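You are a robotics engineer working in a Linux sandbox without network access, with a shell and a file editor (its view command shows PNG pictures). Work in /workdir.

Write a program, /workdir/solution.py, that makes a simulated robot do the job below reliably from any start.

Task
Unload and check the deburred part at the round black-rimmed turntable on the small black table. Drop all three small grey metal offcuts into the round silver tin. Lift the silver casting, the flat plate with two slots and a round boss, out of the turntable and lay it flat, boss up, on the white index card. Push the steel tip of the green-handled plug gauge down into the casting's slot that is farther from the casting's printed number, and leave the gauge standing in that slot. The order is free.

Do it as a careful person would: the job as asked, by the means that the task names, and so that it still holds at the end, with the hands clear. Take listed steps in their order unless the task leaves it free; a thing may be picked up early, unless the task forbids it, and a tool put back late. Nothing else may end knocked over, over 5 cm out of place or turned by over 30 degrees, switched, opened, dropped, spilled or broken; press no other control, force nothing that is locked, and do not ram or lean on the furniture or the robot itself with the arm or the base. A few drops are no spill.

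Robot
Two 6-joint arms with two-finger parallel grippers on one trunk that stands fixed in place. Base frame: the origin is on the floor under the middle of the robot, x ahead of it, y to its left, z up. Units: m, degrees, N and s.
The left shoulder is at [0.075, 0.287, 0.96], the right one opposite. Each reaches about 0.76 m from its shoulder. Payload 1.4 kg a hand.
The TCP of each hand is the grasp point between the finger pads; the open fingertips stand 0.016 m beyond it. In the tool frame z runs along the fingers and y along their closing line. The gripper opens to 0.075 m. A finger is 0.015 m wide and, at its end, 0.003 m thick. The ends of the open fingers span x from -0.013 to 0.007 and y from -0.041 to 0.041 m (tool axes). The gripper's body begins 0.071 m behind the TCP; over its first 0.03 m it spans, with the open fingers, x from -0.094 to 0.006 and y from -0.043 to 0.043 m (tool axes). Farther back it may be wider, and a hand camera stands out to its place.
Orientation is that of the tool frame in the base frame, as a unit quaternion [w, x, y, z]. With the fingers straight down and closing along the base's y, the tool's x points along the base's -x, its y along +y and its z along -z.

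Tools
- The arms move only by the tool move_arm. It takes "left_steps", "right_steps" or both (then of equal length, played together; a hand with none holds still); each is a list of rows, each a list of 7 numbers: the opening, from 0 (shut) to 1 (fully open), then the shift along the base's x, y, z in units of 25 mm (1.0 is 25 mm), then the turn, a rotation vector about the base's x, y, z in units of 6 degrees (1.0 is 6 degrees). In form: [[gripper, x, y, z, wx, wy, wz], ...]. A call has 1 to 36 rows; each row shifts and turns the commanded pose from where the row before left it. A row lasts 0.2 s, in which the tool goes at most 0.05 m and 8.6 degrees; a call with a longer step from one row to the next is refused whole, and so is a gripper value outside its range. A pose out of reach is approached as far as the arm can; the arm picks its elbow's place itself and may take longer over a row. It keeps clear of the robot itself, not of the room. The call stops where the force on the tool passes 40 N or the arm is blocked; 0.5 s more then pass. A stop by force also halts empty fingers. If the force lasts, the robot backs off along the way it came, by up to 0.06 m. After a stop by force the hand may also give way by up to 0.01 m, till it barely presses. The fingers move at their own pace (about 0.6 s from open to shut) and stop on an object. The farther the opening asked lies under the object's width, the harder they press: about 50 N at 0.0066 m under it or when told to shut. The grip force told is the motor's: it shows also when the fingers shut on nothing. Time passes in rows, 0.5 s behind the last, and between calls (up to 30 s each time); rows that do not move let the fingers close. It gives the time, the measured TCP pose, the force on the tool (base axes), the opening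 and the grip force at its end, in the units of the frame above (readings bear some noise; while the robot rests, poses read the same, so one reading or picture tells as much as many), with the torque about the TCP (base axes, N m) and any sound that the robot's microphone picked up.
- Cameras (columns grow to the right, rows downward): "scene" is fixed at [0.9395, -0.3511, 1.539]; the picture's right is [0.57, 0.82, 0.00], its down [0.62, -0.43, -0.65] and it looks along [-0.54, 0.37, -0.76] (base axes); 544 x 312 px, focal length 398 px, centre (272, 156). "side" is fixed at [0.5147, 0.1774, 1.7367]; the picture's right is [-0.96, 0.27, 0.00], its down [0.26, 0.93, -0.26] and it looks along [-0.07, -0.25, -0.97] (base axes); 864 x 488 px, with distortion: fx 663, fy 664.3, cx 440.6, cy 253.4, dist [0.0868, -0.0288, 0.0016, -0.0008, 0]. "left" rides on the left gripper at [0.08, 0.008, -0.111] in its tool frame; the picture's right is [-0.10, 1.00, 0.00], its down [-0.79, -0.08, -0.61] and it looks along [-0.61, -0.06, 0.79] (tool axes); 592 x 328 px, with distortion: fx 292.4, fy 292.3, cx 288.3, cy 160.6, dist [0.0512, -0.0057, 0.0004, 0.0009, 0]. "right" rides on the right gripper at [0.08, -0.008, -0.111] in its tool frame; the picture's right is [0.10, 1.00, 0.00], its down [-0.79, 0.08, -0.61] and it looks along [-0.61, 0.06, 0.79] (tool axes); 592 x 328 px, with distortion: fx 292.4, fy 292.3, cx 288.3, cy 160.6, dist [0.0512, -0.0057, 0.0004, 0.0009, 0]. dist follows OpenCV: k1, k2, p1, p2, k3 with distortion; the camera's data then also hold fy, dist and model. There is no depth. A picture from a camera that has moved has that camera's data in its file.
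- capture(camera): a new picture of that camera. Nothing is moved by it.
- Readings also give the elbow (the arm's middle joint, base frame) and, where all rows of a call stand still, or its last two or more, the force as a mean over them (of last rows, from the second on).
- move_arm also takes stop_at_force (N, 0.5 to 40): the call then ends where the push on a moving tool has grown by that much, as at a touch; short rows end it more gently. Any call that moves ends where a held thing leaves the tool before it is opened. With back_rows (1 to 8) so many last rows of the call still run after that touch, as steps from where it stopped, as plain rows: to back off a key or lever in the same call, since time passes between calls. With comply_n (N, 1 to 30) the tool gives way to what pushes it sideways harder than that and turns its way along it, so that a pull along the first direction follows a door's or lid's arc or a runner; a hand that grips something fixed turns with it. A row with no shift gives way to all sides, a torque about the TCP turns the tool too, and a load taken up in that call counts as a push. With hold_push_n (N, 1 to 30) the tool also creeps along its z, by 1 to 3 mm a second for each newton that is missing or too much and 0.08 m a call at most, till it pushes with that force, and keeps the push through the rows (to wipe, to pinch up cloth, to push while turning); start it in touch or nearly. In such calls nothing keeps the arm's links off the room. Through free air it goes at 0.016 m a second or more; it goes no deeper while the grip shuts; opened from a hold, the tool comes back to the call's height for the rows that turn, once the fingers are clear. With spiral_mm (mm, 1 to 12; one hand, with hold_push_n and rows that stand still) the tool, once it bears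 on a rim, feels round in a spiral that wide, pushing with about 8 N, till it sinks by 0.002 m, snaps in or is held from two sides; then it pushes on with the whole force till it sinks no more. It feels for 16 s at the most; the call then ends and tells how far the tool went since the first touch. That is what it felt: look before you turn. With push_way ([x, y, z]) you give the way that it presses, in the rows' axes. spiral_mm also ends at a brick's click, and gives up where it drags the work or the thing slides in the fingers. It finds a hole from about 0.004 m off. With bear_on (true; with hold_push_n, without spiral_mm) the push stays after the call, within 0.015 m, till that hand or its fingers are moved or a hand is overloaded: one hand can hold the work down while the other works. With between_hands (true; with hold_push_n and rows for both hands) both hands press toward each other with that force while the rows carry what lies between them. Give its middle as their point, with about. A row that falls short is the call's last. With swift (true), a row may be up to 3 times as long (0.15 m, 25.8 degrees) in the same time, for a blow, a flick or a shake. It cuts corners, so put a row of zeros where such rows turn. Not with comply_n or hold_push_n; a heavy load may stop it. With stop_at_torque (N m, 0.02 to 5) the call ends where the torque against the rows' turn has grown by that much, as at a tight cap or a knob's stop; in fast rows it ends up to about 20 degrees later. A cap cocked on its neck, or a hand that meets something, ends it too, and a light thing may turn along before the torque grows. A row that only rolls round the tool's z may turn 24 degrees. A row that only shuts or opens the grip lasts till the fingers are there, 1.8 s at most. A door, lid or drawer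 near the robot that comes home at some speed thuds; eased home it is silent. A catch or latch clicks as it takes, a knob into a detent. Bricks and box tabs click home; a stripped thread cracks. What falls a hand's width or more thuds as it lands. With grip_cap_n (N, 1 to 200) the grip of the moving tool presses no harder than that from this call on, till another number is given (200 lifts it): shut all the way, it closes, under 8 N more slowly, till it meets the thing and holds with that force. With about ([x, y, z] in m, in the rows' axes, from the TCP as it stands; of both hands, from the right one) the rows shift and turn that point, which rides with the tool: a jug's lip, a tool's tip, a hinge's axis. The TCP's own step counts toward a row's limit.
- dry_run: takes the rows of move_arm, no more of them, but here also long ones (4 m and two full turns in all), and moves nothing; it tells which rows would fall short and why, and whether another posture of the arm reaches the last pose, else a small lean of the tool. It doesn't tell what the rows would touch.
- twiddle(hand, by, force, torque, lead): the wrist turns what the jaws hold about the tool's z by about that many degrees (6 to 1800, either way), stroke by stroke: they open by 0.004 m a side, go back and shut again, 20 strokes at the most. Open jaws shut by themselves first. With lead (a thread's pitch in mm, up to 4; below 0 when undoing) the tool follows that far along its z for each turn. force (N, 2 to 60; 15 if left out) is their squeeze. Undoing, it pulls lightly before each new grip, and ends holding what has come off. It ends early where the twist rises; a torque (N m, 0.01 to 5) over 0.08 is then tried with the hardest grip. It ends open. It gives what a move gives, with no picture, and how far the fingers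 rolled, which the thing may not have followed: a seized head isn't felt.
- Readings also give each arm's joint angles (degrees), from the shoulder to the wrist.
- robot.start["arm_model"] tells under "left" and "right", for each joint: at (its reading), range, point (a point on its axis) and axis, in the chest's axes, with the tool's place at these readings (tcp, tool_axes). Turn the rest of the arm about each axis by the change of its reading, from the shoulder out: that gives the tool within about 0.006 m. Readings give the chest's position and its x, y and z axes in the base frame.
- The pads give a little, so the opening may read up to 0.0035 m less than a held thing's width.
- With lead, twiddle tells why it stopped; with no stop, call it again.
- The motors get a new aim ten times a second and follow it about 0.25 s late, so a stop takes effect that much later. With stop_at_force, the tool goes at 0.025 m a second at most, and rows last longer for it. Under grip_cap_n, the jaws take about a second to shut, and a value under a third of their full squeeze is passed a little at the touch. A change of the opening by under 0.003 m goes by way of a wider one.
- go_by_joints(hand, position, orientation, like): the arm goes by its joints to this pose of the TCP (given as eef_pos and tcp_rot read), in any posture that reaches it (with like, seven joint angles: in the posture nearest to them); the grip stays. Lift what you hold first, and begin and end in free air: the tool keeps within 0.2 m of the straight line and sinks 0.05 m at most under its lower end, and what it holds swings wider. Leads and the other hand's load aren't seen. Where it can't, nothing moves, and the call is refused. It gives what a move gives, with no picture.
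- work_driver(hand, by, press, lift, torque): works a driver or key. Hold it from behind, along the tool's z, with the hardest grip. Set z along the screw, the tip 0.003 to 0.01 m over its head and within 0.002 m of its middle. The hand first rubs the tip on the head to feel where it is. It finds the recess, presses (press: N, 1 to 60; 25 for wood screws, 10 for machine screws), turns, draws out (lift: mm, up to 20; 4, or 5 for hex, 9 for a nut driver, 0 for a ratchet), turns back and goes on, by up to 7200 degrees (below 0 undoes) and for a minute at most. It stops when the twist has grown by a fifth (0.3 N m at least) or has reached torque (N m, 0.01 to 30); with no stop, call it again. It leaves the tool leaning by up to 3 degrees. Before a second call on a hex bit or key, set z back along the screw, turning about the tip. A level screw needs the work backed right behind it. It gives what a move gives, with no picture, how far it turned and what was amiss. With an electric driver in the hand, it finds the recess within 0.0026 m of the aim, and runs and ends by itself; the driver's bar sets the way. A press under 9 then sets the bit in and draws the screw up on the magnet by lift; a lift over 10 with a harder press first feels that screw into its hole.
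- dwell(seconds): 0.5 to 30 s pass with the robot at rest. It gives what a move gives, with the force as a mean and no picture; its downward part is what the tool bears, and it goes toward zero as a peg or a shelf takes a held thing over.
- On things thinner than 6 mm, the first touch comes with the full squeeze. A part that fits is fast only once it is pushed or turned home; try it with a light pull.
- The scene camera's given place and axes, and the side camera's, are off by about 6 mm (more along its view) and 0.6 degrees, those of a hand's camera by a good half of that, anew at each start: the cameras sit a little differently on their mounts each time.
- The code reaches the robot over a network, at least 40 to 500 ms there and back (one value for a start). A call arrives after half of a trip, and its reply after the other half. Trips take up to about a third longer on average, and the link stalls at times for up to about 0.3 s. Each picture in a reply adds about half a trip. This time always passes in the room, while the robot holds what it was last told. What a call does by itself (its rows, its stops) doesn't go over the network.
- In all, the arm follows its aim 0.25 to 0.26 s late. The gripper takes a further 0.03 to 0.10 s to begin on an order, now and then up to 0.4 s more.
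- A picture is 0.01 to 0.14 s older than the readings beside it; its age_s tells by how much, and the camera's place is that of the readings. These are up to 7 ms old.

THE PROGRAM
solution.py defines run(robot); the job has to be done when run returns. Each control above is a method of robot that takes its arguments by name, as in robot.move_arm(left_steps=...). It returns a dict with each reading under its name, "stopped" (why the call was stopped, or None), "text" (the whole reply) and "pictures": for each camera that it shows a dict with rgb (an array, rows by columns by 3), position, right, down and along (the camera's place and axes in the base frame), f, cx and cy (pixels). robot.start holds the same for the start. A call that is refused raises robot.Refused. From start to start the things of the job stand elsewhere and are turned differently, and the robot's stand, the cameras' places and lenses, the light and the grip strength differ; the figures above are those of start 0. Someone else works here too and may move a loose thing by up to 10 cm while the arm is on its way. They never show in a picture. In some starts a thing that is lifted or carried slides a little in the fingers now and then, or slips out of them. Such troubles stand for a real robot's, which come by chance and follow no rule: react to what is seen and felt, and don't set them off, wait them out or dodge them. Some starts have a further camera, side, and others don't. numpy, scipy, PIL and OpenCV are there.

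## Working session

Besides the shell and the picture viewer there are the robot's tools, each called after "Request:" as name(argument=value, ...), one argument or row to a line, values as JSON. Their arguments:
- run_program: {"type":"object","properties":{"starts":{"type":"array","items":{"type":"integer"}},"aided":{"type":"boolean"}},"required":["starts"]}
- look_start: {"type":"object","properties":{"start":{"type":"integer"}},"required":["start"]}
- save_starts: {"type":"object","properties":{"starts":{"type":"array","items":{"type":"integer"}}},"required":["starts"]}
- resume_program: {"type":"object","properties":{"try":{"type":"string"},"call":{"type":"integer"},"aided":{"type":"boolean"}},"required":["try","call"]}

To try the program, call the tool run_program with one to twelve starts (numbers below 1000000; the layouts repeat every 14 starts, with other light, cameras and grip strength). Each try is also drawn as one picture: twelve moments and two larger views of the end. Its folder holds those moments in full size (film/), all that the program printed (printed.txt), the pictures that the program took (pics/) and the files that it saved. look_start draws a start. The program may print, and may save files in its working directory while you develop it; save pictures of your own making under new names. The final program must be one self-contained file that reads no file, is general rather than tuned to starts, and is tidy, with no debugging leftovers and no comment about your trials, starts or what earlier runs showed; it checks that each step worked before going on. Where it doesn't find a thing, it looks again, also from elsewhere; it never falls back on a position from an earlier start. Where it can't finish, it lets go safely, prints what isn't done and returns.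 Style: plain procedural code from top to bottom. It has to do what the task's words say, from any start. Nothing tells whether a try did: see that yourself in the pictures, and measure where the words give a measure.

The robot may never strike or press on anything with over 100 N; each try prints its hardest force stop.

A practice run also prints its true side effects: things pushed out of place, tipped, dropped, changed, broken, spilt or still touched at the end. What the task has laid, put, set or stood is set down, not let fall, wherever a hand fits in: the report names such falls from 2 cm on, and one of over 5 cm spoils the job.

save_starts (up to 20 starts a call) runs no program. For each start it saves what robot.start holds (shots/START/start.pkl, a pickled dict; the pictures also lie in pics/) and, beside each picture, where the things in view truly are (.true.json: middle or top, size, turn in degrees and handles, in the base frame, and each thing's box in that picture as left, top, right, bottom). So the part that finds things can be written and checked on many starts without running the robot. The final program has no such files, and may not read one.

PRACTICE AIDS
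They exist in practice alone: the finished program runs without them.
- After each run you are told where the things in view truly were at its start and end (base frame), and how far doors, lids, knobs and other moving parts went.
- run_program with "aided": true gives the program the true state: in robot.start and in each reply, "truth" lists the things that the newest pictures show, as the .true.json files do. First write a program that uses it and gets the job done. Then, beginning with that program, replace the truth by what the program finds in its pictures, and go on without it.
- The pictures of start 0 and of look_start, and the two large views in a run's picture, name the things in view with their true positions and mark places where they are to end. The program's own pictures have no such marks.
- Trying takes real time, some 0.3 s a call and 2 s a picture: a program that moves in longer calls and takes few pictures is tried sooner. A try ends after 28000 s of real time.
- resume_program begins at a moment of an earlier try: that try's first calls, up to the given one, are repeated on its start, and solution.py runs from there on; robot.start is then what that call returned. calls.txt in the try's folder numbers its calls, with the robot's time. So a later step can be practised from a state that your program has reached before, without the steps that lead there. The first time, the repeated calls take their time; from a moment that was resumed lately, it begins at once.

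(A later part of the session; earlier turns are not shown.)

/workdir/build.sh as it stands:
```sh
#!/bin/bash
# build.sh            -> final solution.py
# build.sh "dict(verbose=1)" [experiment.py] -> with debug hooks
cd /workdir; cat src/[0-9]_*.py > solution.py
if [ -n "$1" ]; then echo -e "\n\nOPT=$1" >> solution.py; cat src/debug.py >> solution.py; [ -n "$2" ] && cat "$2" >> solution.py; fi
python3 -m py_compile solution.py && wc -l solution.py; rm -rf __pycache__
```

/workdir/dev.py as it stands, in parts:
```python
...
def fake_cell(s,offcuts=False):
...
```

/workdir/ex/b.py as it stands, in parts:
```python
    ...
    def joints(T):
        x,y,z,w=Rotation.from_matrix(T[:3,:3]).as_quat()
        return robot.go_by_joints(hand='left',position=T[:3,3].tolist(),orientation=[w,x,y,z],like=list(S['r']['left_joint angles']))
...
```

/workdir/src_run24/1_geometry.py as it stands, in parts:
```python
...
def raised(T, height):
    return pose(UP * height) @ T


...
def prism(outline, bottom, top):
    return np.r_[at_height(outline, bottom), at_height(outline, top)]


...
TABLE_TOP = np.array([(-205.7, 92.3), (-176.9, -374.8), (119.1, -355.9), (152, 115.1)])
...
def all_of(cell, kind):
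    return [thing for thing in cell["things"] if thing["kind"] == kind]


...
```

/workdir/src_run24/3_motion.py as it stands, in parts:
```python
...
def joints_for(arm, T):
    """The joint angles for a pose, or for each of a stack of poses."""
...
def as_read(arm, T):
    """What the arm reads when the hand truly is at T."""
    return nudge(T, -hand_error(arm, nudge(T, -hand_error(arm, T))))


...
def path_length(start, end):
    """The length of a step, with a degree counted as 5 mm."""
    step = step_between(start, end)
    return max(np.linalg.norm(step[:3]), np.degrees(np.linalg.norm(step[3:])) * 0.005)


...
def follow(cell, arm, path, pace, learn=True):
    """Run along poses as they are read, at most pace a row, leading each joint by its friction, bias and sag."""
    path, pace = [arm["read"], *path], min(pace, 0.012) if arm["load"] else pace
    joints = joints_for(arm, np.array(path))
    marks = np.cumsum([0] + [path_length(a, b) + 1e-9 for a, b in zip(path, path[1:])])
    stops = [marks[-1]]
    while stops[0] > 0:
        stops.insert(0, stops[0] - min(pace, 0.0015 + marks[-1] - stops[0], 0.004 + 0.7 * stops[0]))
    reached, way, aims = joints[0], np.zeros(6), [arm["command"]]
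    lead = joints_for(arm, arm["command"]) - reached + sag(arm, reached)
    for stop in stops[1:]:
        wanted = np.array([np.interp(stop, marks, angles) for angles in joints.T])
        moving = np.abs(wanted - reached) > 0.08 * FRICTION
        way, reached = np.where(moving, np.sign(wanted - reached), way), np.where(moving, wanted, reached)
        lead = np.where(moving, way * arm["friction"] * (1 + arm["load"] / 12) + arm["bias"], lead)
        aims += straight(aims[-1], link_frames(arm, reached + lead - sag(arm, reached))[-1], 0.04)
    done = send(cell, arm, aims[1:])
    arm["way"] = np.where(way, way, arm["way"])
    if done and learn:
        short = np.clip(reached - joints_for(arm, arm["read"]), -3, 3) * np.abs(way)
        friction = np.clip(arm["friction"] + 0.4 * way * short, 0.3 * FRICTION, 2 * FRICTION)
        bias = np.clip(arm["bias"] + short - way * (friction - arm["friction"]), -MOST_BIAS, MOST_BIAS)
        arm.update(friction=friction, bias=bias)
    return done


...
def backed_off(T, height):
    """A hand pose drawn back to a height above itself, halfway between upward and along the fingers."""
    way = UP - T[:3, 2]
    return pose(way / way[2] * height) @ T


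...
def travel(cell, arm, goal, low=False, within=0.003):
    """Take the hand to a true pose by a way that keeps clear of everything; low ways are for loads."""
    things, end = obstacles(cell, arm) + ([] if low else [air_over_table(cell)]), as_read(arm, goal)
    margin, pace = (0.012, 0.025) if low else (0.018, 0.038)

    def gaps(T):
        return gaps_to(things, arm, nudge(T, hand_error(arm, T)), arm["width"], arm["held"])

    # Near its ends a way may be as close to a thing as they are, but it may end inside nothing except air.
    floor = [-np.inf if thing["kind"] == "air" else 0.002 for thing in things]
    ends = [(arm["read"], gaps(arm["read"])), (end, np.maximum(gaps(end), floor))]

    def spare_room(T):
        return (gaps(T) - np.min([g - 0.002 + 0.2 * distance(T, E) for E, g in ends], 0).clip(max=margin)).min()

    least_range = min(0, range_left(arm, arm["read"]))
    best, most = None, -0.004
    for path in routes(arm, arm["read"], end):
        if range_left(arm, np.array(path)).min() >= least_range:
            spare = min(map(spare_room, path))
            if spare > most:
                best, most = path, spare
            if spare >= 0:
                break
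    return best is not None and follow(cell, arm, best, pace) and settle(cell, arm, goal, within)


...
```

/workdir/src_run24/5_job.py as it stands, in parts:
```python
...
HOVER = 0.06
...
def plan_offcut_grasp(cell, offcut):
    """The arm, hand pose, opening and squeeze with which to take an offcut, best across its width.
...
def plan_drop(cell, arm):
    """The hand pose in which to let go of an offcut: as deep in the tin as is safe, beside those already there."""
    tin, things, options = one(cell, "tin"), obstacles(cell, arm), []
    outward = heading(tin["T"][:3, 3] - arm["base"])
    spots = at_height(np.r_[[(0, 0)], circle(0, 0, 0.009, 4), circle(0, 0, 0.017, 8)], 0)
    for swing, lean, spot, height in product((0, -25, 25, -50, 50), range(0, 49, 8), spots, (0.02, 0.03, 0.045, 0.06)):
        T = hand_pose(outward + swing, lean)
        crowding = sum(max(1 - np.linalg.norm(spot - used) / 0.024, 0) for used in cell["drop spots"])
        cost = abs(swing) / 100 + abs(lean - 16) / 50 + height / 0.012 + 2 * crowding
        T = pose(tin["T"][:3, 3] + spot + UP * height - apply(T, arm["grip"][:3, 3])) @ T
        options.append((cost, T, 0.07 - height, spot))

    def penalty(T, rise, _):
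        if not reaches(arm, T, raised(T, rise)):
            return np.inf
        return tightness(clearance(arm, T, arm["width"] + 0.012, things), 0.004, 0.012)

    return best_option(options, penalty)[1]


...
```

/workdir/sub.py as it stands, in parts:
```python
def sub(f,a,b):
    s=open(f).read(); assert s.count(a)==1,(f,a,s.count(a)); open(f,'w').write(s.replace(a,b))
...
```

```bash
cd /workdir && sed -n 315,410p src/5_job.py; cat src/4_look.py
```

```text
            return np.inf
        narrow = grasp_penalty(cell, arm, T, CASTING_OPENING, things[arm["side"]], 0.04)
        if narrow < np.inf:
            narrow += plan_casting_place(arm, np.linalg.inv(T) @ casting["T"], places, things[arm["side"]])[0] - least
        return narrow

    return best_option(options, penalty)[1]


def watch_card(cell, arm, grasp, places):
    """Set the other hand to watch the card, clear also of the higher poses that are commanded under load."""
    casting = one(cell, "casting")
    grip = np.linalg.inv(grasp) @ casting["T"]
    T, = plan_casting_place(arm, grip, places, low_obstacles(cell, arm, casting))[1]
    hands = T, raised(T, CARRY_HEIGHT), raised(grasp, 0.035)
    avoid = [part for hand in (*hands, raised(T, CARRY_HEIGHT + 0.07)) for part in arm_body(arm, hand)]
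    corners = apply(T @ grip, at_height(rectangle(0, 0, 0.14, 0.08), PLATE + 0.002))
    post_watcher(cell, arm, corners, 0.3, avoid + [dict(casting, T=hand @ grip) for hand in hands])


def set_down_casting(cell, arm, places):
    """Carry the held casting over its place, make sure of the card and its neighbours, and lay it down."""
    for _ in range(5):
        plan = places and plan_casting_place(arm, arm["grip"], places, low_obstacles(cell, arm))[1]
        if not plan or not go(cell, arm, raised(*plan, CARRY_HEIGHT), low=True, within=0.008):
            return
        views = all_views(cell)
        measure_load(cell, arm, views)
        if all_in_place(cell, views):
            goal = plan_casting_place(arm, arm["grip"], places, low_obstacles(cell, arm))[1]
            if not goal or path_length(*goal, *plan) > 0.06:
                continue
            if lower(cell, arm, *goal):
                leave(cell, arm)
            if not arm["held"]:
                return
            move_straight(cell, arm, raised(*goal, CARRY_HEIGHT), within=0.008)
            survey(cell)
        if not arm["held"] or not look_for(cell, "card", "tin"):
            return
        places = casting_places(cell)


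def casting_is_placed(cell):
    if not is_known(cell, "casting", "card"):
        return False
    x, y, z = np.abs(apply(np.linalg.inv(one(cell, "card")["T"]), middle(one(cell, "casting"))))
    return tilt(one(cell, "casting")["T"]) < 2.5 and x < 0.05 and y < 0.036 and z < 0.006


def place_casting(cell):
    """Lay the casting on the card; if it has to land far from the middle, take it anew and do better."""
    for _ in range(6):
        if not look_for(cell, "casting", "card"):
            return
        casting = one(cell, "casting")
        present = off_centre(one(cell, "card"), middle(casting)) if casting_is_placed(cell) else np.inf
        places = casting_places(cell) if present > 3.5 else []
        better = [place for place in places if place[0] < present - 2]
        plan = better and plan_casting_grasp(cell, better)
        if not plan and present < np.inf:
            return
        if not plan:
            survey(cell)
            continue
        arm, grasp = plan
        watch_card(cell, arm, grasp, better)
        if take(cell, arm, casting, grasp, CASTING_OPENING, 0.04):
            arm.update(load=CASTING_WEIGHT, load_point=apply(arm["grip"], (0.006, 0, 0.01)))
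            if lift(cell, arm, 0.035):
                set_down_casting(cell, arm, places)
            put_back(cell, arm)


# ---------------------------------------------------------------- the casting's number

def ink(cell, view, side):
    """How much print a view shows beside the slots on one side of the casting; None if it can't tell."""
    patch = plane_grid((-0.004, 0.032), (0.026, 0.046), PLATE, 0.0005) * [1, side, 1]
    patch = apply(one(cell, "casting")["T"], patch)
    pixels = project(view, patch)
    area = cv2.contourArea(pixels[[0, 0, -1, -1], [0, -1, -1, 0]].astype(np.float32))
    if area < 140 or not visible_cells(view, patch, cell["things"]).all():
        return None
    grey = sample(view["tone"], pixels)[..., :3].mean(2)
    return cv2.morphologyEx(grey, cv2.MORPH_BLACKHAT, np.ones((11, 11))).mean() / grey.mean()


def read_number(cell):
    """Note on which side of the casting its number is printed, looking closer until that is clear."""
    corners = apply(one(cell, "casting")["T"], at_height(rectangle(0.011, 0, 0.03, 0.092), PLATE + 0.002))
    for arm, turn in [(None, 0), *product(cell["arms"].values(), (-40, 40))]:
        if arm:
            park(cell, other_arm(cell, arm))
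            watch(cell, arm, corners, 0.2, turn=turn)
        pairs = [(ink(cell, view, 1), ink(cell, view, -1)) for view in all_views(cell)]
# ---------------------------------------------------------------- finding things

ON_TABLE = pose(UP * TABLE_HEIGHT)
SLIDING = spread(4, 6, 0.2, 0.1)
GAUGE_LYING = raised(ON_TABLE, 0.007) @ turned("y", -90) @ pose(-UP * HANDLE_MIDDLE)
LEAST_SUPPORT = dict(casting=0.4, tin=0.35, card=0.5, gauge=0.3, offcut=0.3)

# How things rest, with the yaws to try: as they usually do, and as they may after a fall.
RESTS = dict(casting=[(raised(ON_TABLE, height), range(0, 360, 4)) for height in (0.057, 0.001)],
             card=[(ON_TABLE, range(0, 180, 3))],
             tin=[(ON_TABLE, [0])],
             offcut=[(raised(ON_TABLE, 0.004), range(0, 360, 12))])
ODD_RESTS = dict(casting=[(raised(ON_TABLE, half * np.sin(np.radians(slope))) @ turned(axis, sign * slope),
                           range(0, 360, 5))
                          for (axis, half), slope, sign in product((("x", 0.05), ("y", 0.084)), (10, 23), (1, -1))],
                 offcut=[(raised(ON_TABLE, 0.007) @ turned("x", turn), range(0, 180, 12)) for turn in (90, -90)])


def middle(thing):
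    return apply(thing["T"], UP * 0.0425) if thing["kind"] == "gauge" else thing["T"][:3, 3]


def freedom(thing):
    """How a thing's pose may differ from a guess."""
    return spread(4, 4, 3, 4) if middle(thing)[2] > TABLE_HEIGHT + 0.008 else SLIDING


def gauge_pose(centre, axis):
    """The gauge with the middle of its handle at a point, and its x as nearly upward as can be."""
    across = unit(np.cross(axis, UP + [1e-3, 0, 0]))
    return pose(centre - HANDLE_MIDDLE * axis, np.c_[np.cross(across, axis), across, axis])


def gauge_guesses(views, region, things, heights):
    """Poses of the gauge, tip either way, along the greenest patches at some heights over the table."""
    points = np.vstack([plane_grid(*region, TABLE_HEIGHT + height, 0.0025).reshape(-1, 3) for height in heights])
    green = np.array([sample(view["tone"], project(view, points.reshape(len(heights), -1, 3)))[..., 3].ravel()
                      * in_sight(view, points) for view in views])
    some = green.max(0) > 0.3
    if not some.any():
        return []
    points, guesses = points[some], []
    visible = np.array([visible_cells(view, points[None], things)[0] for view in views])
    green = (green[:, some] * visible).sum(0) / (visible.sum(0) + 0.5)
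    for _ in range(2):
        near = np.linalg.norm(points - points[green.argmax()], axis=1) < 0.06
        handle = points[near & (green > max(green.max() * (0.5 if len(heights) == 1 else 0.75), 0.2))]
        if len(handle) > 25:
            axis = np.linalg.svd(handle - handle.mean(0), full_matrices=False)[2][0]
            guesses += [gauge_pose(handle.mean(0), axis * way) for way in (1, -1)]
        green[near] = 0
    return guesses


def search(cell, kind, views, things, odd=False):
    """Things of a kind that the views show on the table in usual or in odd poses, best first."""
    table = one(cell, "table")
    corners = apply(table["T"], at_height(TABLE_TOP / 1000, 0))
    region, small = (corners.min(0), corners.max(0)), kind == "offcut"
    if kind == "gauge":
        guesses = gauge_guesses(views, region, things, np.arange(0.007, 0.09, 0.004) if odd else [0.007])
    else:
        cell_size, count = (0.0015, 16) if small else (0.003, 1 if odd else 3)
        guesses = [T for rest, yaws in (ODD_RESTS if odd else RESTS).get(kind, [])
                   for T in scan(views, kind, rest, region, yaws, things, cell_size, 0.015, count)]
    found = []
    for T in guesses:
        thing = new_thing(kind, T)
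        overlap = (depth_outside(apply(T, SURFACES[kind]), things) < -0.002).mean()
        if inside_table(table, middle(thing)) > 0 and overlap < (0.3 if odd and not small else 0.05):
            thing["support"] = refine(views, thing, things, freedom(thing), search=not small)[0] - 0.05 * odd
            found.append(thing)
    return sorted((thing for thing in found if thing["support"] > LEAST_SUPPORT[kind]), key=lambda t: -t["support"])


def find_table(views):
    """The table, with the views corrected by it; None if they don't show it."""
    found = []
    for view in views:
        for T in scan([view], "table", ON_TABLE, ((0.1, -0.7), (1.1, 0.6)), range(-44, 45, 2), [], 0.004, 0.04, 3):
            table = new_thing("table", T)
            found.append((refine([view], table, [], spread(6, 1.5, 6, 0.6))[0], table))
    value, table = max(found, key=lambda f: f[0], default=(0, None))
    if value < 0.4:
        return None
    table["T"] = flat_pose(*table["T"][:2, 3], TABLE_HEIGHT, heading(table["T"][:3, 0]))
    free = [(view, view["T"], spread(6, 0.6)) for view in views] + [(table, table["T"], spread(20, 3, 0.1, 0.01))]
    for view in views:
        register(view, [table], spread(8, 0.8))
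    fit(views, [table], free, (2, 1.5, 1.2, 1))
    return table


def find_again(cell, kind, views, odd=False):
    """Search the table for a thing of a kind and enter it; what isn't found is no longer sure."""
    thing = one(cell, kind)
    rest = [other for other in others(cell, thing) if other["sure"] or other["kind"] != "offcut"]
    found = search(cell, kind, views, rest)
    if odd and not (found and found[0]["support"] > 1.5 * LEAST_SUPPORT[kind]):
        found = sorted(found + search(cell, kind, views, rest, odd), key=lambda other: -other["support"])
    if thing:
        thing.update(found[0] if found else dict(sure=False))
    else:
        cell["things"] += found[:1]


def is_in_tin(cell, thing):
    return any(distance(thing["T"], tin["T"]) < 0.045 for tin in all_of(cell, "tin"))


def offcut_likeness(cell, views, offcut):
    """How much a find looks like an offcut: with edges both along and across it, and brighter than the table."""
    things, edges, ratios = cell["things"], offcut["model"]["edges"], []
    along = np.abs(unit(edges[:, 3:6] - edges[:, :3])[:, 0]) > 0.9
    parts = [dict(offcut, model=dict(offcut["model"], edges=edges[some])) for some in (along, ~along)]
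    grid = apply(one(cell, "table")["T"], plane_grid((-0.18, -0.35), (0.12, 0.09), 0, 0.01))
    for view in views:
        tones = [sample(view["tone"], project(view, points))[visible_cells(view, points, things), :3]
                 for points in (middle(offcut)[None, None] + UP * 0.004, grid)]
        if all(map(len, tones)):
            ratios.append(tones[0].mean() / np.median(tones[1]))
    brighter = np.clip(np.mean(ratios or 1) - 1, -0.3, 0.25)
    return np.mean([support(views, [part], things)[0] for part in parts]) + brighter / 2


def find_offcuts(cell, views, odd):
    """Enter the offcuts that lie on the table; if three surveys in a row show none, count those in the tin."""
    cell["things"], found = others(cell, *[thing for thing in all_of(cell, "offcut") if not is_held(cell, thing)]), []
    wanted = cell["offcuts left"] - len(all_of(cell, "offcut"))
    for oddly in (False, True)[:(1 + odd) * (wanted > 0)]:
        found += search(cell, "offcut", views, cell["things"], oddly)
    found = [dict(thing, support=offcut_likeness(cell, views, thing)) for thing in found]
    found = sorted((thing for thing in found if thing["support"] > 0.44), key=lambda thing: -thing["support"])
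    found = [thing for k, thing in enumerate(found) if all(distance(thing["T"], b["T"]) > 0.012 for b in found[:k])]
    cell["things"] += [thing for thing in found if not is_in_tin(cell, thing)][:wanted]
    cell["blank surveys"] = 0 if all_of(cell, "offcut") else cell["blank surveys"] + 1
    if cell["blank surveys"] >= 3:
        cell["offcuts left"] = np.clip(3 - len(found), 0, cell["offcuts left"])


def is_covered(cell, thing):
    """Whether a thing is the card, with the casting lying on it."""
    casting = one(cell, "casting")
    return thing["kind"] == "card" and is_known(cell, "casting") and distance(thing["T"], casting["T"]) < 0.04


def confirm(cell, thing, views, deviations):
    """Correct a thing's pose where the views show it. It is no longer sure if they should show it but don't."""
    if is_covered(cell, thing):
        return thing["sure"]
    trial = dict(thing)
    value, count = refine(views, trial, others(cell, thing), deviations)
    if value > LEAST_SUPPORT[thing["kind"]] and count > 12:
        thing.update(T=trial["T"], sure=True)
    elif count > (20 if thing["kind"] == "offcut" else 30):
        thing["sure"] = False
    return thing["sure"]


def all_in_place(cell, views):
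    """Check the loose things against new views, and find those again that someone has moved."""
    in_place = True
    for thing in others(cell, one(cell, "table")):
        if not thing["sure"] or support(views, [thing], others(cell, thing))[0] > LEAST_SUPPORT[thing["kind"]]:
            continue
        before = thing["T"]
        if not confirm(cell, thing, views, freedom(thing)):
            if thing["kind"] == "offcut":
                found = search(cell, "offcut", views, others(cell, thing))
                found = [other for other in found if distance(other["T"], before) < 0.13 and not is_in_tin(cell, other)]
                thing.update(found[0] if found else {})
            else:
                find_again(cell, thing["kind"], views)
        in_place &= thing["sure"] and distance(thing["T"], before) < 0.005
    return in_place


# ---------------------------------------------------------------- looking

RAILS = 262    # the picture row from which on a hand's camera sees its own gripper
SURVEY_SPOTS = [[(-0.12, -0.28), (-0.11, -0.14), (-0.12, 0.03)],
                [(-0.05, -0.30), (-0.14, -0.20), (0.02, -0.12), (-0.15, -0.04), (0.02, 0.05)],
                [(-0.16, -0.34), (0.07, -0.21), (-0.17, -0.12), (-0.18, 0.06), (0.08, 0.09)]]


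def camera_mount(arm, picture):
    """Where a hand's camera truly sits in the tool frame, by the outline of the open fingers."""
    view = make_view(picture)
    view["T"] = np.linalg.inv(arm["read"]) @ view["T"]
    view["pivot"], view["valid"][RAILS:] = view["T"][:3, 3], False
    given = view["T"]
    value, _ = register(view, [dict(model=finger_outline(), T=np.eye(4))], spread(3, 0.35))
    return view["T"] if value > 0.4 else given


def capture(cell, camera):
    return make_view(cell["robot"].capture(camera=camera)["pictures"][camera])


def mask_arms(view, arms):
    for arm in arms:
        for part in arm_body(arm):
            mask_out(view, part)
    return view


def fixed_views(cell):
    return [mask_arms(dict(capture(cell, name), T=T), cell["arms"].values()) for name, T in cell["cameras"].items()]


def hand_view(cell, arm):
    """A picture from a hand's camera; the things in it correct where the hand is taken to be."""
    view, T = capture(cell, arm["side"]), true_pose(arm)
    view.update(T=T @ arm["mount"], pivot=T[:3, 3])
    view["valid"][RAILS:] = False
    mask_out(view, dict(T=T, model=dict(solids=hand_at(T, arm["width"])["model"]["solids"][:4])))
    mask_arms(view, [other_arm(cell, arm)])
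    landmarks = [thing for thing in cell["things"] if thing["sure"]]
    expected, rest = view["T"], others(cell, *landmarks)
    for deviations in (spread(2.5, 0.6), spread(7, 2))[len(arm["samples"]) < 2:]:
        view["T"] = expected
        value, count = register(view, landmarks, deviations, rest)
        if value > 0.4 and count > 15:
            information = fit([view], landmarks, [(view, expected, deviations)], (1.2,), rest)
            covariance = np.linalg.inv(information / 4 + np.diag(spread(30, 8) ** -2.0))
            error = step_between(arm["read"], view["T"] @ np.linalg.inv(arm["mount"]))
            learn_error(arm, error, covariance + np.diag(spread(0.4, 0.1) ** 2))
            break
    view["T"] = true_pose(arm) @ arm["mount"]
    if arm["held"]:
        arm["held"]["T"] = true_pose(arm) @ arm["grip"]
    return view


def all_views(cell):
    """Views from the hands that are out over the table, then from the fixed cameras."""
    return [*(hand_view(cell, arm) for arm in cell["arms"].values() if not is_parked(cell, arm)), *fixed_views(cell)]


def is_parked(cell, arm):
    return distance(true_pose(arm), parking_pose(cell, arm)) < 0.04


def park(cell, arm):
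    """Take an empty hand back beside the trunk, out of the other's way."""
    if not arm["held"] and not is_parked(cell, arm) and not travel(cell, arm, parking_pose(cell, arm), within=0.02):
        withdraw(cell, arm, 0.05)
        travel(cell, arm, parking_pose(cell, arm), within=0.02)


def plan_watch(cell, arm, targets, away, things, turn=0, along=None):
    """A hand pose whose camera sees some points from about that far away, if wished along a heading."""
    centre, options = targets.mean(0), []
    outward = heading(centre - arm["base"])
    for swing, lean, farther, aside in product(range(-75, 76, 15), range(0, 50, 8), (0, 0.04, 0.1), (0, -0.4, 0.4)):
        T = hand_pose(outward + swing, lean)
        sight = (T @ arm["mount"])[:3, :3] @ unit(np.array([aside, -0.27, 1]))
        T = pose(centre - (away + farther) * sight - apply(T, arm["mount"][:3, 3])) @ T
        askew = abs(swing - turn) / 60 if along is None else 4 * abs(sight @ turned("z", along)[:3, 1])
        options.append((askew + lean / 40 + farther / 0.05 + 2 * abs(aside), T))

    def penalty(T):
        if not reaches(arm, T):
            return np.inf
        narrow = tightness(clearance(arm, T, FULL_OPENING, things + [air_over_table(cell)]), 0.015, 0.03)
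        return narrow if narrow == np.inf else narrow + 6 * hidden(targets, (T @ arm["mount"])[:3, 3], things).mean()

    return best_option(options, penalty)[1]


def watch(cell, arm, targets, away, avoid=(), **wishes):
    """Point a free hand's camera at some points, clear of further things to avoid."""
    plan = plan_watch(cell, arm, targets, away, obstacles(cell, arm) + list(avoid), **wishes)
    if plan and travel(cell, arm, *plan, within=0.02):
        set_opening(cell, arm, FULL_OPENING)
        return True
    return False


def survey(cell):
    """Look the table over with the free hands and the fixed cameras, from new places and where things were lost."""
    views, number, table = [], cell["surveys"], one(cell, "table")["T"]
    cell["surveys"] += 1
    lost = [thing for thing in cell["things"] if number and not thing["sure"] and not is_held(cell, thing)]
    spots = SURVEY_SPOTS[number % 3] + [apply(np.linalg.inv(table), middle(thing))[:2] for thing in lost]
    for x, y in sorted(spots, key=lambda spot: spot[1]):
        arm = cell["arms"]["left" if y > -0.08 else "right"]
        if not arm["held"]:
            park(cell, other_arm(cell, arm))
            if watch(cell, arm, apply(table, [(x, y, 0.01)]), 0.24, turn=(0, 30, -30, 0)[number % 4]):
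                views.append(hand_view(cell, arm))
    views += fixed_views(cell)
    for kind in ("casting", "tin", "card", "gauge"):
        thing = one(cell, kind)
        if not thing or not (is_held(cell, thing) or confirm(cell, thing, views, freedom(thing))):
            find_again(cell, kind, views, odd=number > 0)
    find_offcuts(cell, views, odd=number > 0)


def is_known(cell, *kinds):
    return all(one(cell, kind) and one(cell, kind)["sure"] for kind in kinds)


def look_for(cell, *kinds):
    """Survey the table, twice if need be, until the places of some kinds of things are sure."""
    for _ in range(2):
        if not is_known(cell, *kinds):
            survey(cell)
    return is_known(cell, *kinds)
```

```bash
cd /workdir && cat src/debug.py; cat ev.sh lg.sh; cat t36.py; cat sub.py
```

```text
# ================= debug hooks
import pickle, time, traceback, sys, copy
np.set_printoptions(precision=1, suppress=True, linewidth=220, legacy='1.25')
DBG = dict(calls=0, clock=0, pics=0, truth=None, depth=0, log=[], t0=time.time(), cell=None, moves=[])
NAMES={'finished casting':'casting','index card':'card','offcut tin':'tin','sprue offcut':'offcut','plug gauge':'gauge'}
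DBGF=open('dbg.txt','w')
def P(*a): print('[%d]'%DBG['calls'], ' '*DBG['depth'], *a, file=DBGF, flush=True)
def mm(s): return '%s %s'%(np.array(s[:3])*1e3, np.degrees(s[3:]))
class Proxy:
    def __init__(s, r):
        s.r=r; s.start=r.start; s.Refused=r.Refused
        if OPT.get('noside') and 'pictures' in s.start: s.start['pictures'].pop('side',None)
    def __getattr__(s, n):
        def f(**k):
            try: r=getattr(s.r,n)(**k)
            except s.Refused as e: P('!! REFUSED',n,str(e)[:100]); raise
            DBG['calls']+=1; DBG['clock']=r.get('clock',DBG['clock'])
            if r.get('truth'): DBG['truth']=r['truth']
            if n!='capture':
                extra=[l for l in r['text'].split('\n') if not l.startswith(('left_','right_','clock','chest')) and 'joints allow' not in l and not l.strip().startswith('stops so far') and l.strip()]
                if r['stopped'] or extra: P('!!',' | '.join(extra)[:300])
                DBG['moves'].append((DBG['calls'],k,{a:b for a,b in r.items() if a not in('text','truth','pictures')}))
            return r
        return f
def strip(cell):
    def th(t): return t and {k:v for k,v in t.items() if k!='model'}
    c={k:v for k,v in cell.items() if k not in('robot','things','arms','room')}
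    c['things']=[th(t) for t in cell['things']]; c['room']=cell['room']
    c['arms']={s:dict(a,held=next((i for i,t in enumerate(cell['things']) if t is a['held']),None)) for s,a in cell['arms'].items()}
    return copy.deepcopy(c)
def unstrip(c,robot):
    c=copy.deepcopy(c); c['robot']=robot
    for t in c['things']: t['model']=MODELS[t['kind']]
    for a in c['arms'].values(): a['held']=None if a['held'] is None else c['things'][a['held']]
    return c
def centre_of(t): return apply(t['T'],UP*.023) if t['kind']=='casting' else apply(t['T'],UP*.025) if t['kind']=='tin' else middle(t)
def vs_truth(t):
    if not DBG['truth'] or 'offset' not in DBG: return ''
    c=[(np.array(x['centre'])+DBG['offset'],x) for x in DBG['truth'] if NAMES.get(x['name'])==t['kind']]
    if not c: return 'unseen'
    p,x=min(c,key=lambda c:np.linalg.norm(c[0]-centre_of(t)))
    return 'err%s yaw %.0f/%s tilt %.1f/%s'%((centre_of(t)-p)*1e3,heading(t['T'][:3,0]),x['yaw'],tilt(t['T']),x['tilt'])
def show(cell):
    for t in cell['things']: P('  .',t['kind'],(centre_of(t)*1e3).round(),'sure' if t['sure'] else 'UNSURE','%.2f'%t.get('support',0),vs_truth(t))
def trace(name, after=None, before=None):
    f=globals()[name]
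    def g(*a,**k):
        if before: before(*a,**k)
        DBG['depth']+=1
        try: r=f(*a,**k)
        finally: DBG['depth']-=1
        if after: after(r,*a,**k)
        else: P(name,'->',r if isinstance(r,(bool,np.bool_,type(None),float,int)) else type(r).__name__)
        return r
    globals()[name]=g
def t_view(v,cell,arm):
    e=hand_error(arm,arm['read']); DBG['pics']+=1
    sup=' '.join('%s %.2f/%d'%(t['kind'][:3],*s) for t in cell['things'] for s in [support([v],[t],others(cell,t))] if s[1]>3)
    P('view',arm['side'],'e',mm(e),'d',mm(e-DBG['e0']),'' if len(arm['samples'])>DBG['n0'] else 'NOT REGISTERED',sup)
    DBG['log'].append(dict(call=DBG['calls'],cam=arm['side'],T=v['T'],K=v['K'],valid=np.packbits(v['valid']),cell=strip(cell),truth=DBG['truth']))
def b_view(cell,arm): DBG['e0']=hand_error(arm,arm['read']); DBG['n0']=len(arm['samples'])
def t_fixed(vs,cell):
    for k,(n,v) in enumerate(zip(cell['cameras'],vs)):
        DBG['log'].append(dict(call=DBG['calls']-len(vs)+1+k,cam=n,T=v['T'],K=v['K'],valid=np.packbits(v['valid']),cell=strip(cell),truth=DBG['truth']))
def t_move(name):
    def t(r,cell,arm,goal,*a,**k):
        if OPT.get('verbose') or not r: P(name,arm['side'],r,'n',DBG['calls']-DBG['c0'+name],'to',(goal[:3,3]*1e3).round(),'miss',mm(step_between(goal,true_pose(arm))),'F',arm['force'],'w %.1f'%(arm['width']*1e3))
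    trace(name,t,lambda *a,**k:DBG.__setitem__('c0'+name,DBG['calls']))
def t_setup(r,cell):
    DBG['cell']=cell; robot=cell['robot']
    c=[x for x in robot.start.get('truth') or [] if x['name']=='finished casting']; DBG['truth']=robot.start.get('truth')
    if c: DBG['offset']=one(cell,'table')['T'][:3,3]-[c[0]['centre'][0]+.0015,c[0]['centre'][1]+.0005,.74]; P('offset',DBG['offset']*1e3)
    for a in cell['arms'].values(): P('mount',a['mount'][:3,3]*1e3)
def checkpoint(name):
    def b(cell,*a,**k):
        P('>>',name); DBG['log'].append(dict(call=DBG['calls'],mark=name,cell=strip(cell),offset=DBG.get('offset')))
    return b
trace('hand_view',t_view,b_view); trace('fixed_views',t_fixed); trace('look_for_table',t_setup)
t_move('travel'); t_move('move_straight')
trace('survey',lambda r,cell,*a,**k:(P('survey'),show(cell)),checkpoint('survey'))
trace('confirm',lambda r,cell,t,v,*a: (not r or OPT.get('verbose')) and P('confirm' if r else 'MISSING',t['kind'],'%.2f/%d'%support(v,[t],others(cell,t)),vs_truth(t)))
trace('all_in_place',lambda r,cell,v: r or (P('MOVED'),show(cell)))
trace('find_again',lambda r,cell,kind,*a,**k: (cell['surveys'] or not is_known(cell,kind)) and P('find_again',kind,is_known(cell,kind),one(cell,kind) and vs_truth(one(cell,kind))))
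trace('read_number',lambda r,cell: P('number side',cell['number side']))
trace('ink',lambda r,cell,v,side: r is None or P('ink',side,'%.3f'%r))
trace('measure_gauge',lambda r,cell,arm: P('tip',r,tip_in_slot(cell)*1e3,'tilt %.1f'%tilt(one(cell,'gauge')['T']),'casting',vs_truth(one(cell,'casting'))))
trace('take',lambda r,cell,arm,t,*a,**k: P('take',t['kind'],r,'w %.1f'%(arm['width']*1e3),vs_truth(t),'F',arm['force']))
def pose_txt(T): return '%s az %.0f lean %.0f side %.0f'%((T[:3,3]*1e3).round(),heading(T[:3,1])-90,np.degrees(np.arcsin(-T[2,0])),np.degrees(np.arcsin(T[2,1])))
def t_plan(name):
    def t(r,*a,**k):
        DBG['planning']-=1
        def txt(x): return [txt(y) for y in x] if isinstance(x,(list,tuple)) else x['side'] if isinstance(x,dict) else pose_txt(x) if getattr(x,'shape',0)==(4,4) else round(float(x),3) if isinstance(x,float) else str(x)
        if not DBG['planning'] and (name not in('plan_insertion',) or DBG['depth']>2): P(name,'%.1fs'%(time.time()-DBG['tp']),txt(r))
    def b(*a,**k):
        if not DBG['planning']: DBG['tp']=time.time()
        DBG['planning']+=1
    DBG['planning']=0; trace(name,t,b)
for n in list(globals()):
    if n.startswith('plan_'): t_plan(n)
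trace('measure_load',lambda r,cell,arm,views,*a,**k: P('measure_load',r,'sup',['%.2f/%d'%support([v],[arm['held']],others(cell,arm['held'])) for v in views],vs_truth(arm['held']),'grip',mm(step_between(DBG['g0'],arm['grip'])),'w %.1f'%(arm['width']*1e3)),lambda cell,arm,*a,**k:DBG.__setitem__('g0',arm['grip']))
for n in ('approach','lower','leave','bring_gauge','line_up_gauge','find_slot','push_gauge_home'): trace(n)
trace('put_back',lambda *a:0,lambda cell,arm: arm['held'] and P('PUT BACK'))
trace('drop_in_tin',lambda r,cell,arm:P('left',cell['offcuts left']))
for n in ('clear_offcuts','place_casting','stand_gauge','set_down_casting','insert_gauge','turn_gauge'):
    if n in globals(): trace(n,lambda *a:0,checkpoint(n))
STEPS=[(globals()[a.__name__],b,c) for a,b,c in STEPS]
_run=run
def run(robot):
    robot=Proxy(robot)
    try:
        if 'experiment' in globals(): experiment(robot)
        else: _run(robot)
    except Exception: traceback.print_exc(file=sys.stdout); traceback.print_exc(file=DBGF)
    finally:
        if DBG['cell']: DBG['log'].append(dict(call=DBG['calls'],mark='end',cell=strip(DBG['cell']),offset=DBG.get('offset')))
        pickle.dump(dict(log=DBG['log'],moves=DBG['moves']),open('log.pkl','wb')); P('clock %.0fs real %.0fs cpu %.0fs'%(DBG['clock'],time.time()-DBG['t0'],time.process_time()))
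_tr=take_readings
def take_readings(cell,reply):
    _tr(cell,reply)
    for side,a in cell['arms'].items(): a['force']=np.array(reply[side+'_wrist_force'])
#!/bin/bash
# ev.sh RUN [starts] -> unusual events
for d in runs/$(printf %03d $1)_start${2:-*}; do echo "== $d $(tail -1 $d/dbg.txt | cut -c1-80)"; grep -E "!!|False|MISSING|MOVED|NOT REG|PUT BACK|>> survey|Error|None$" $d/dbg.txt | grep -v "leave ->" | tail -n +2 | sed 's/  */ /g' | cut -c1-${W:-150} | head -${N:-14}; done
#!/bin/bash
# lg.sh RUN START lo hi [exclude-regex]
awk -v lo=$3 -v hi=$4 '{n=substr($1,2)+0; if(n>=lo&&n<=hi)print}' runs/$(printf %03d $1)_start$2/dbg.txt | grep -vE "${5:-zzzz}" | sed 's/  */ /g; s/\[ /[/g; s/ \]/]/g; s/move_straight/ms/; s/the commanded pose is now the measured one//' | cut -c1-${W:-175}
from t21 import *
R=runlog('25:19'); c=unstrip([l for l in R['log'] if l['call']==57 and 'cam' in l][0]['cell']); A=c['arms']['right']
L=[l for l in R['log'] if l['call']==50 and 'cam' in l][0]['cell']['arms']['right']; C=L['command']
for k,a,r in R['moves']:
    if 51<=k<=56:
        print(k,'t',r['clock'],'read',joints_for(A,rp(r,'right')).round(1))
        for row in a['right_steps']:
            C=nudge(C,np.r_[np.array(row[1:4])*.025,np.radians(row[4:])*6]); A['read']=C
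            if k>=53: print('    ',(true_pose(A)[:3,3]*1e3).round(),joints_for(A,C).round(1))
def sub(f,a,b):
    s=open(f).read(); assert s.count(a)==1,(f,a,s.count(a)); open(f,'w').write(s.replace(a,b))
def between(f,a,b):
    s=open(f).read(); i=s.index(a); return s[i:s.index(b,i)]
G='src/1_geometry.py'; V='src/2_vision.py'; M='src/3_motion.py'; L='src/4_look.py'; J='src/5_job.py'
```

```bash
cd /workdir && python3 t36.py | cut -c1-120; ./lg.sh 25 19 44 62
```

```text
51 t 126.9 read [  9.9  78.1  15.9  72.1 -17.  -39.1]
52 t 128.0 read [  9.8  78.2  15.9  72.  -17.  -39.1]
53 t 130.3 read [  8.8  71.5  14.8  79.4 -17.2 -40.2]
     [ 584. -185.  762.] [  9.6  77.1  16.9  72.8 -16.7 -39.3]
     [ 582. -186.  774.] [  9.4  75.2  18.1  73.5 -17.3 -39.5]
     [ 581. -188.  785.] [  9.2  73.6  18.7  74.6 -17.3 -39.7]
     [ 579. -190.  797.] [  8.9  72.1  19.   75.8 -17.4 -40. ]
     [ 585. -191.  817.] [  8.7  70.8  17.2  77.2 -17.5 -40.2]
     [ 584. -192.  823.] [  8.6  70.3  17.   78.  -17.5 -40.3]
     [ 584. -193.  826.] [  8.6  70.   16.9  78.4 -17.5 -40.4]
     [ 583. -193.  827.] [  8.5  69.9  16.8  78.6 -17.5 -40.4]
54 t 141.1 read [34.7 58.6 42.1 59.6 -1.4  0.3]
     [ 581. -185.  826.] [  9.6  69.6  17.7  77.9 -16.5 -38.9]
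     [ 570. -161.  834.] [ 12.4  64.   26.9  72.9 -15.  -34.1]
     [ 553. -127.  839.] [ 16.6  59.3  35.   67.9 -12.6 -27.3]
     [537. -93. 839.] [ 21.   56.7  40.1  64.2 -10.  -20.5]
     [520. -58. 839.] [ 25.4  55.5  42.6  62.   -7.3 -13.7]
     [502. -24. 838.] [29.8 55.5 43.1 60.9 -4.5 -7. ]
     [495.  -0. 827.] [32.6 58.  41.  60.3 -2.8 -2.8]
     [489.  10. 823.] [33.9 58.6 40.7 60.  -1.9 -0.9]
     [487.  15. 820.] [34.5 58.9 40.6 59.7 -1.5  0.1]
     [485.  17. 819.] [34.8 59.1 40.6 59.6 -1.3  0.6]
     [484.  18. 818.] [35.  59.2 40.6 59.5 -1.2  0.8]
55 t 142.4 read [34.9 59.  38.5 62.  -1.4  0.4]
     [482.  18. 820.] [35.  59.2 39.9 60.7 -1.2  0.9]
     [483.  19. 823.] [35.1 59.2 39.3 61.3 -1.2  1. ]
     [483.  19. 825.] [35.1 59.2 39.  61.5 -1.2  1. ]
56 t 143.8 read [34.9 59.4 39.3 61.7 -1.5  0.7]
     [481.  18. 819.] [35.1 59.8 39.  61.7 -1.2  1. ]
     [480.  17. 816.] [35.1 60.1 39.  62.  -1.1  1.1]
     [479.  16. 815.] [35.1 60.2 39.  62.1 -1.1  1.1]
[45] travel right True n 4 to [579. -192. 819.] miss [0. -0.7 -4.6] [0.2 0.6 0.2] F [1.4 0.9 -0.1] w 23.9
[47] view right e [-15.3 3.8 3.] [-0.4 -4.5 2.] d [-4.3 0.5 -2.3] [-0.3 -0.2 0.2] tab 0.59/484 cas 0.13/8 tin 0.78/148 car 0.94/54 gau 0.27/9 off 0.43/42
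[48] confirm offcut 0.55/42 err[1. -0.5 -0.] yaw -113/-116.0 tilt 0.0/0
[49] ms right True n 1 to [585. -185. 779.] miss [-2.5 0.6 -2.3] [-0.1 0.5 0.3] F [-3.7 -0.2 1.] w 33.6
[50] view right e [-15.8 2.4 3.2] [-0.3 -4.7 2.1] d [-1. -1.8 -0.2] [0.1 -0.3 0.1] tab 0.60/396 tin 0.73/115 car 0.98/50 gau 0.25/61 off 0.47/45
[50] confirm offcut 0.46/45 err[1.3 -0.7 -0.] yaw -114/-116.0 tilt 0.0/0
[51] ms right True n 1 to [587. -182. 759.] miss [-0.2 0.8 -1.] [0.2 -0.1 -0.2] F [7.1 0.1 0.8] w 33.6
[51] approach -> True
[52] take offcut True w 11.8 err[2.3 -3.7 -1.] yaw -114/-129.0 tilt 0.0/2 F [-0.8 -1.3 0.7]
[53] ms right True n 1 to [580. -192. 818.] miss [4. 0.7 4.2] [-0.1 -0.6 -0.] F [7.3 1.5 -0.2] w 11.7
[53] plan_drop 7.6s ['[482. 16. 774.] az 37 lean 24 side 0', 0.05, '[0. 0. 0.]']
[56] travel right True n 3 to [482. 16. 824.] miss [-0.1 0.8 -2.1] [-0.5 0.7 -0.1] F [-8.8 -6.4 0.7] w 11.7
[57] view right e [-14.9 6.2 5.8] [0.8 -4.1 2.] d [-0.1 -0.2 -0.7] [0. -0.2 0.1] tab 0.67/432 cas 0.72/68 tin -0.02/241 car 1.07/85 off 0.07/22
[57] MISSING tin -0.02/241 err[-3.3 -51.6 0.3] yaw -2/-137.0 tilt 0.2/0
[58] find_again tin True err[1. -0. -0.] yaw -1/-137.0 tilt 0.0/0
[58] plan_drop 11.3s ['[493. 68. 783.] az 16 lean 32 side 0', 0.04, '[0. 0. 0.]']
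[59] travel right True n 1 to [493. 68. 823.] miss [-1.1 -0.3 -5.7] [-0.3 0.1 0.1] F [-7.1 -7.3 0.8] w 11.7
[60] view right e [-16.6 7.3 7.2] [0.6 -3.6 1.6] d [0. 0.3 -0.5] [0.1 -0.1 -0.1] tab 0.63/376 cas 0.61/84 tin 0.92/245 car 1.04/88 off 0.01/22
[60] confirm tin 0.92/245 err[1. -0.1 0.2] yaw -1/-137.0 tilt 0.0/0
[62] ms right True n 2 to [493. 68. 783.] miss [-0.6 -1.7 -3.2] [-0.1 0.2 0.2] F [-4.3 -2.9 1.3] w 11.7
```

```bash
cd /workdir && grep -n "air" src/1_geometry.py; cat t21.py | head -20; cat dev.py | head -60; ls runs | sed 's/_start/:/' | tr '\n' ' '
```

```text
257:              air=model([], [prism(TABLE_TOP, 0, 45)]),
from dev import *
arm=dict(left=dict(base=np.array([.06,.3,.96])),right=dict(base=np.array([.06,-.3,.96])))
def rp(r,side):
    w,x,y,z=r[side+'_tcp_rot']; return pose(r[side+'_eef_pos'],Rotation.from_quat([x,y,z,w]).as_matrix())
def calls(run):
    R=pickle.load(open(rundir(run)+'/log.pkl','rb')); d=load(int(run.split(':')[1])); cmd={s:rp(d,s) for s in arm}; prev=d; good={s:True for s in arm}
    for c,k,r in R['moves']:
        for side in arm:
            rows=k.get(side+'_steps')
            if not rows: continue
            Ts=[cmd[side]]
            for row in rows: Ts.append(nudge(Ts[-1],np.r_[np.array(row[1:4])*.025,np.radians(row[4:])*6]))
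            yield dict(c=c,side=side,Ts=Ts,a=rp(prev,side),b=rp(r,side),r=r,prev=prev,good=good[side])
            cmd[side]=rp(r,side) if r['stopped'] else Ts[-1]
            if r['stopped']: good[side]=False
        prev=r
if __name__=='__main__':
  for run,cs in (('15:5',(89,90)),('15:0',(75,)),('15:13',(78,79)),('15:1',(77,))):
    for x in calls(run):
        if x['c'] in cs:
import glob,time,sys,pickle,json
exec(''.join(open(f).read() for f in sorted(glob.glob('/workdir/src/[0-9]_*.py'))))
from tools import load,truth,sheet,save,up,gam,rd
np.set_printoptions(precision=2,suppress=True,linewidth=200,legacy='1.25')
def overlay(view,things,k=2,box=None,g=.7,occ=()):
    im=up(gam(view['rgb'],g),k).copy(); im[up(view['valid'].astype(np.uint8),k)==0]//=2
    for t in things:
        e=edge_points(view,t,[*things,*occ],3)
        for p in e['pixels']: cv2.circle(im,tuple(int(x) for x in ((p+.5)*k-.5).round()),0,(255,0,0) if t.get('kind')=='table' else (255,255,0),-1)
    if box is not None:
        P=(project(view,box)*k).astype(int); a=np.maximum(P.min(0),0); b=P.max(0); im=im[a[1]:b[1],a[0]:b[0]]
    return im
NAMES={'finished casting':'casting','index card':'card','offcut tin':'tin','sprue offcut':'offcut','plug gauge':'gauge'}
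def true_list(tr): return [(NAMES[t['name']],np.array(t['centre']),t['yaw']) for t in tr if t['name'] in NAMES]
import copy
def unstrip(c):
    c=copy.deepcopy(c)
    for t in c['things']: t['model']=MODELS[t['kind']]
    for a in c['arms'].values(): a['held']=None if a['held'] is None else c['things'][a['held']]
    return c
def rundir(n):
    n=str(n).split(':'); return glob.glob('/workdir/runs/%03d_start%s'%(int(n[0]),n[1] if len(n)>1 else '*'))[0]
def runlog(n):
    R=pickle.load(open(rundir(n)+'/log.pkl','rb')); V=[l for l in R['log'] if 'cam' in l]
    F=[f[:-5] for f in sorted(glob.glob(rundir(n)+'/pics/*.json'),key=lambda f:int(f.split('/')[-1].split('_')[0])) if '.true' not in f and '/000_' not in f][-len(V):]
    for l,f in zip(V,F): assert f.endswith(l['cam']); l['file']=f
    return R
def logview(n,l):
    v=make_view(rd(l['file'])); v['Tpic']=v['T']; v['T']=l['T']; v['valid']=np.unpackbits(l['valid'])[:v['valid'].size].reshape(v['valid'].shape)>0
    c=unstrip(l['cell'])
    if l['cam'] in c['arms']: v['pivot']=(v['T']@np.linalg.inv(c['arms'][l['cam']]['mount']))[:3,3]
    return v,c
def mm(s): return '%s %s'%((np.array(s[:3])*1e3).round(1), np.degrees(s[3:]).round(2))
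def fake_cell(s,offcuts=False):
    tr=true_list(truth(s)); c=[t for t in tr if t[0]=='casting'][0][1]; d=load(s)
    table=new_thing('table',pose((c[0]+.0015,c[1]+.0005,.74))); things=[table]
    for k,p,y in tr:
        T=flat_pose(p[0],p[1],.74,y)
        if k=='casting': T=raised(T,.056)@turned('y',3.3)
        if k=='offcut':
            T=raised(T,.004)
            if not offcuts: continue
        if k=='gauge': T=flat_pose(p[0],p[1],.747,y+90)@turned('y',-90)@pose(-UP*.0425)
        things.append(new_thing(k,T))
    cell={"robot": None, "arms": {}, "things": things, "cameras": {}, "surveys": 0, "blank surveys": 0, "offcuts left": 3, "drop spots": [], "number side": 1, "failed grasps": np.zeros((0,4,4))}
    for side, y in (("left", 0.3), ("right", -0.3)):
        cell["arms"][side] = dict(side=side, base=np.array([0.06, y, .96]), opening=FULL_OPENING, held=None, grip=None, load=0, load_point=np.zeros(3), way=np.zeros(6), bias=np.zeros(6), squeeze=200, friction=FRICTION, samples=[], errors=ERROR_USUAL, seen_at=np.zeros((0, 4, 4)), local_errors=np.zeros((0, 6)))
    take_readings(cell,d)
    for side,a in cell['arms'].items():
        a['mount']=np.linalg.inv(a['read'])@make_view(d['pictures'][side])['T']; a['read']=pose((.27,c[1]+.06 if side=='left' else -.42,.98))@hand_pose(0,0); a['command']=a['read']
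    cell['room']=unstrip(pickle.load(open('/workdir/room.pkl','rb')))['room'] if False else room(table)
    return cell
def pose_txt(T): return '%s az %.0f lean %.0f side %.0f'%((T[:3,3]*1e3).round(),heading(T[:3,1])-90,np.degrees(np.arcsin(-T[2,0])),np.degrees(np.arcsin(T[2,1])))
002:0 003:0 004:1 005:0 006:0 007:0 008:1 008:11 008:9 009:0 009:3 010:0 010:1 011:0 012:0 013:0 014:0 015:0 015:1 015:13 015:2 015:3 015:5 015:8 015:9 016:5 017:0 017:10 017:11 017:12 017:2 017:4 017:6 017:7 018:0 018:6 019:14 019:17 019:20 019:21 019:23 019:24 019:25 019:27 020:14 020:6 021:6 022:6 023:14 023:20 023:24 023:25 025:15 025:16 025:18 025:19 025:22 025:26 025:31 025:35 026:19 027:19 
```

```bash
cd /workdir && cat > /tmp/e.py <<'EOF'
from sub import *
sub(G,"prism(TABLE_TOP, 0, 45)","prism(TABLE_TOP, 0, 50)")
sub(M,"""    marks = np.cumsum([0] + [path_length(a, b) + 1e-9 for a, b in zip(path, path[1:])])
""","""    # Shoulder and elbow turn 3 degrees a row at most, or the hand dips under its way.
    lengths = np.maximum(list(map(path_length, path, path[1:])), np.abs(np.diff(joints.T[1:3])).max(0) * pace / 3)
    marks = np.cumsum([0, *lengths + 1e-9])
""")
sub(M,"margin, pace = (0.012, 0.025) if low else (0.018, 0.038)","margin, pace = (0.012, 0.025) if low else (0.022, 0.038)")
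sub(J,"        options.append((cost, T, 0.07 - height, spot))\n","        options += [(cost, T, 0.09 - height, spot), (cost + 2, T, 0.07 - height, spot)]\n")
EOF
python3 /tmp/e.py 2>&1 || PYTHONPATH=. python3 /tmp/e.py
cat > t37.py <<'EOF'
from dev import *
for s in range(14):
    cell=fake_cell(s,True); out=[]
    for off in all_of(cell,'offcut'):
        plan=plan_offcut_grasp(cell,off)
        if not plan: out.append('NONE'); continue
        arm,T,op,sq=plan
        keep=arm['read']
        arm.update(held=off,grip=np.linalg.inv(T)@off['T'],width=.012,read=as_read(arm,backed_off(T,HOVER)))
        t=time.time(); p=plan_drop(cell,arm); t=time.time()-t
        out.append('%s el%.0f %s %.0fs'%(arm['side'][0],joints_for(arm,as_read(arm,T))[2],p and 'z%.0f+%.0f el%.0f'%(p[0][2,3]*1e3-740,p[1]*1e3,joints_for(arm,as_read(arm,raised(p[0],p[1])))[2]),t))
        arm.update(held=None,read=keep)
    print(s,out,flush=True)
EOF
python3 t37.py
```

```text
0 ['r el47 z33+70 el47 5s', 'r el44 z33+70 el47 5s', 'l el46 z33+70 el32 4s']
1 ['r el32 z42+60 el26 4s', 'r el34 z42+60 el27 4s', 'l el37 z33+70 el25 4s']
2 ['r el72 z34+70 el52 6s', 'r el58 z33+70 el53 5s', 'l el74 z34+70 el59 4s']
3 ['r el67 z33+70 el24 4s', 'l el28 z34+70 el75 5s', 'l el95 z36+70 el74 2s']
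4 ['r el78 z33+70 el53 5s', 'r el65 z34+70 el52 5s', 'l el59 z34+70 el41 5s']
5 ['r el34 z42+60 el46 6s', 'r el28 z35+70 el45 2s', 'l el58 z34+70 el56 4s']
6 ['r el39 z33+70 el40 5s', 'r el33 z33+70 el40 5s', 'l el36 z34+70 el26 2s']
7 ['r el34 z42+60 el26 5s', 'r el44 z44+60 el25 4s', 'l el40 z34+70 el26 1s']
8 ['r el25 z33+70 el52 4s', 'r el41 z31+70 el52 4s', 'l el80 z35+70 el69 3s']
9 ['r el58 z33+70 el55 6s', 'r el34 z33+70 el55 6s', 'l el84 z34+70 el65 6s']
10 ['r el47 z31+70 el52 4s', 'r el30 z32+70 el52 4s', 'l el82 z32+70 el57 5s']
11 ['r el47 z33+70 el47 5s', 'r el37 z36+70 el63 2s', 'l el72 z36+70 el31 1s']
12 ['r el59 z33+70 el53 5s', 'r el65 z33+70 el53 6s', 'l el57 z34+70 el41 5s']
13 ['r el39 z33+70 el40 5s', 'r el42 z33+70 el40 5s', 'l el69 z36+70 el23 0s']
```

```bash
cd /workdir && ./build.sh "dict(verbose=1,noside=0)" && cp -r src src_run28
```

```text
2089 solution.py
```

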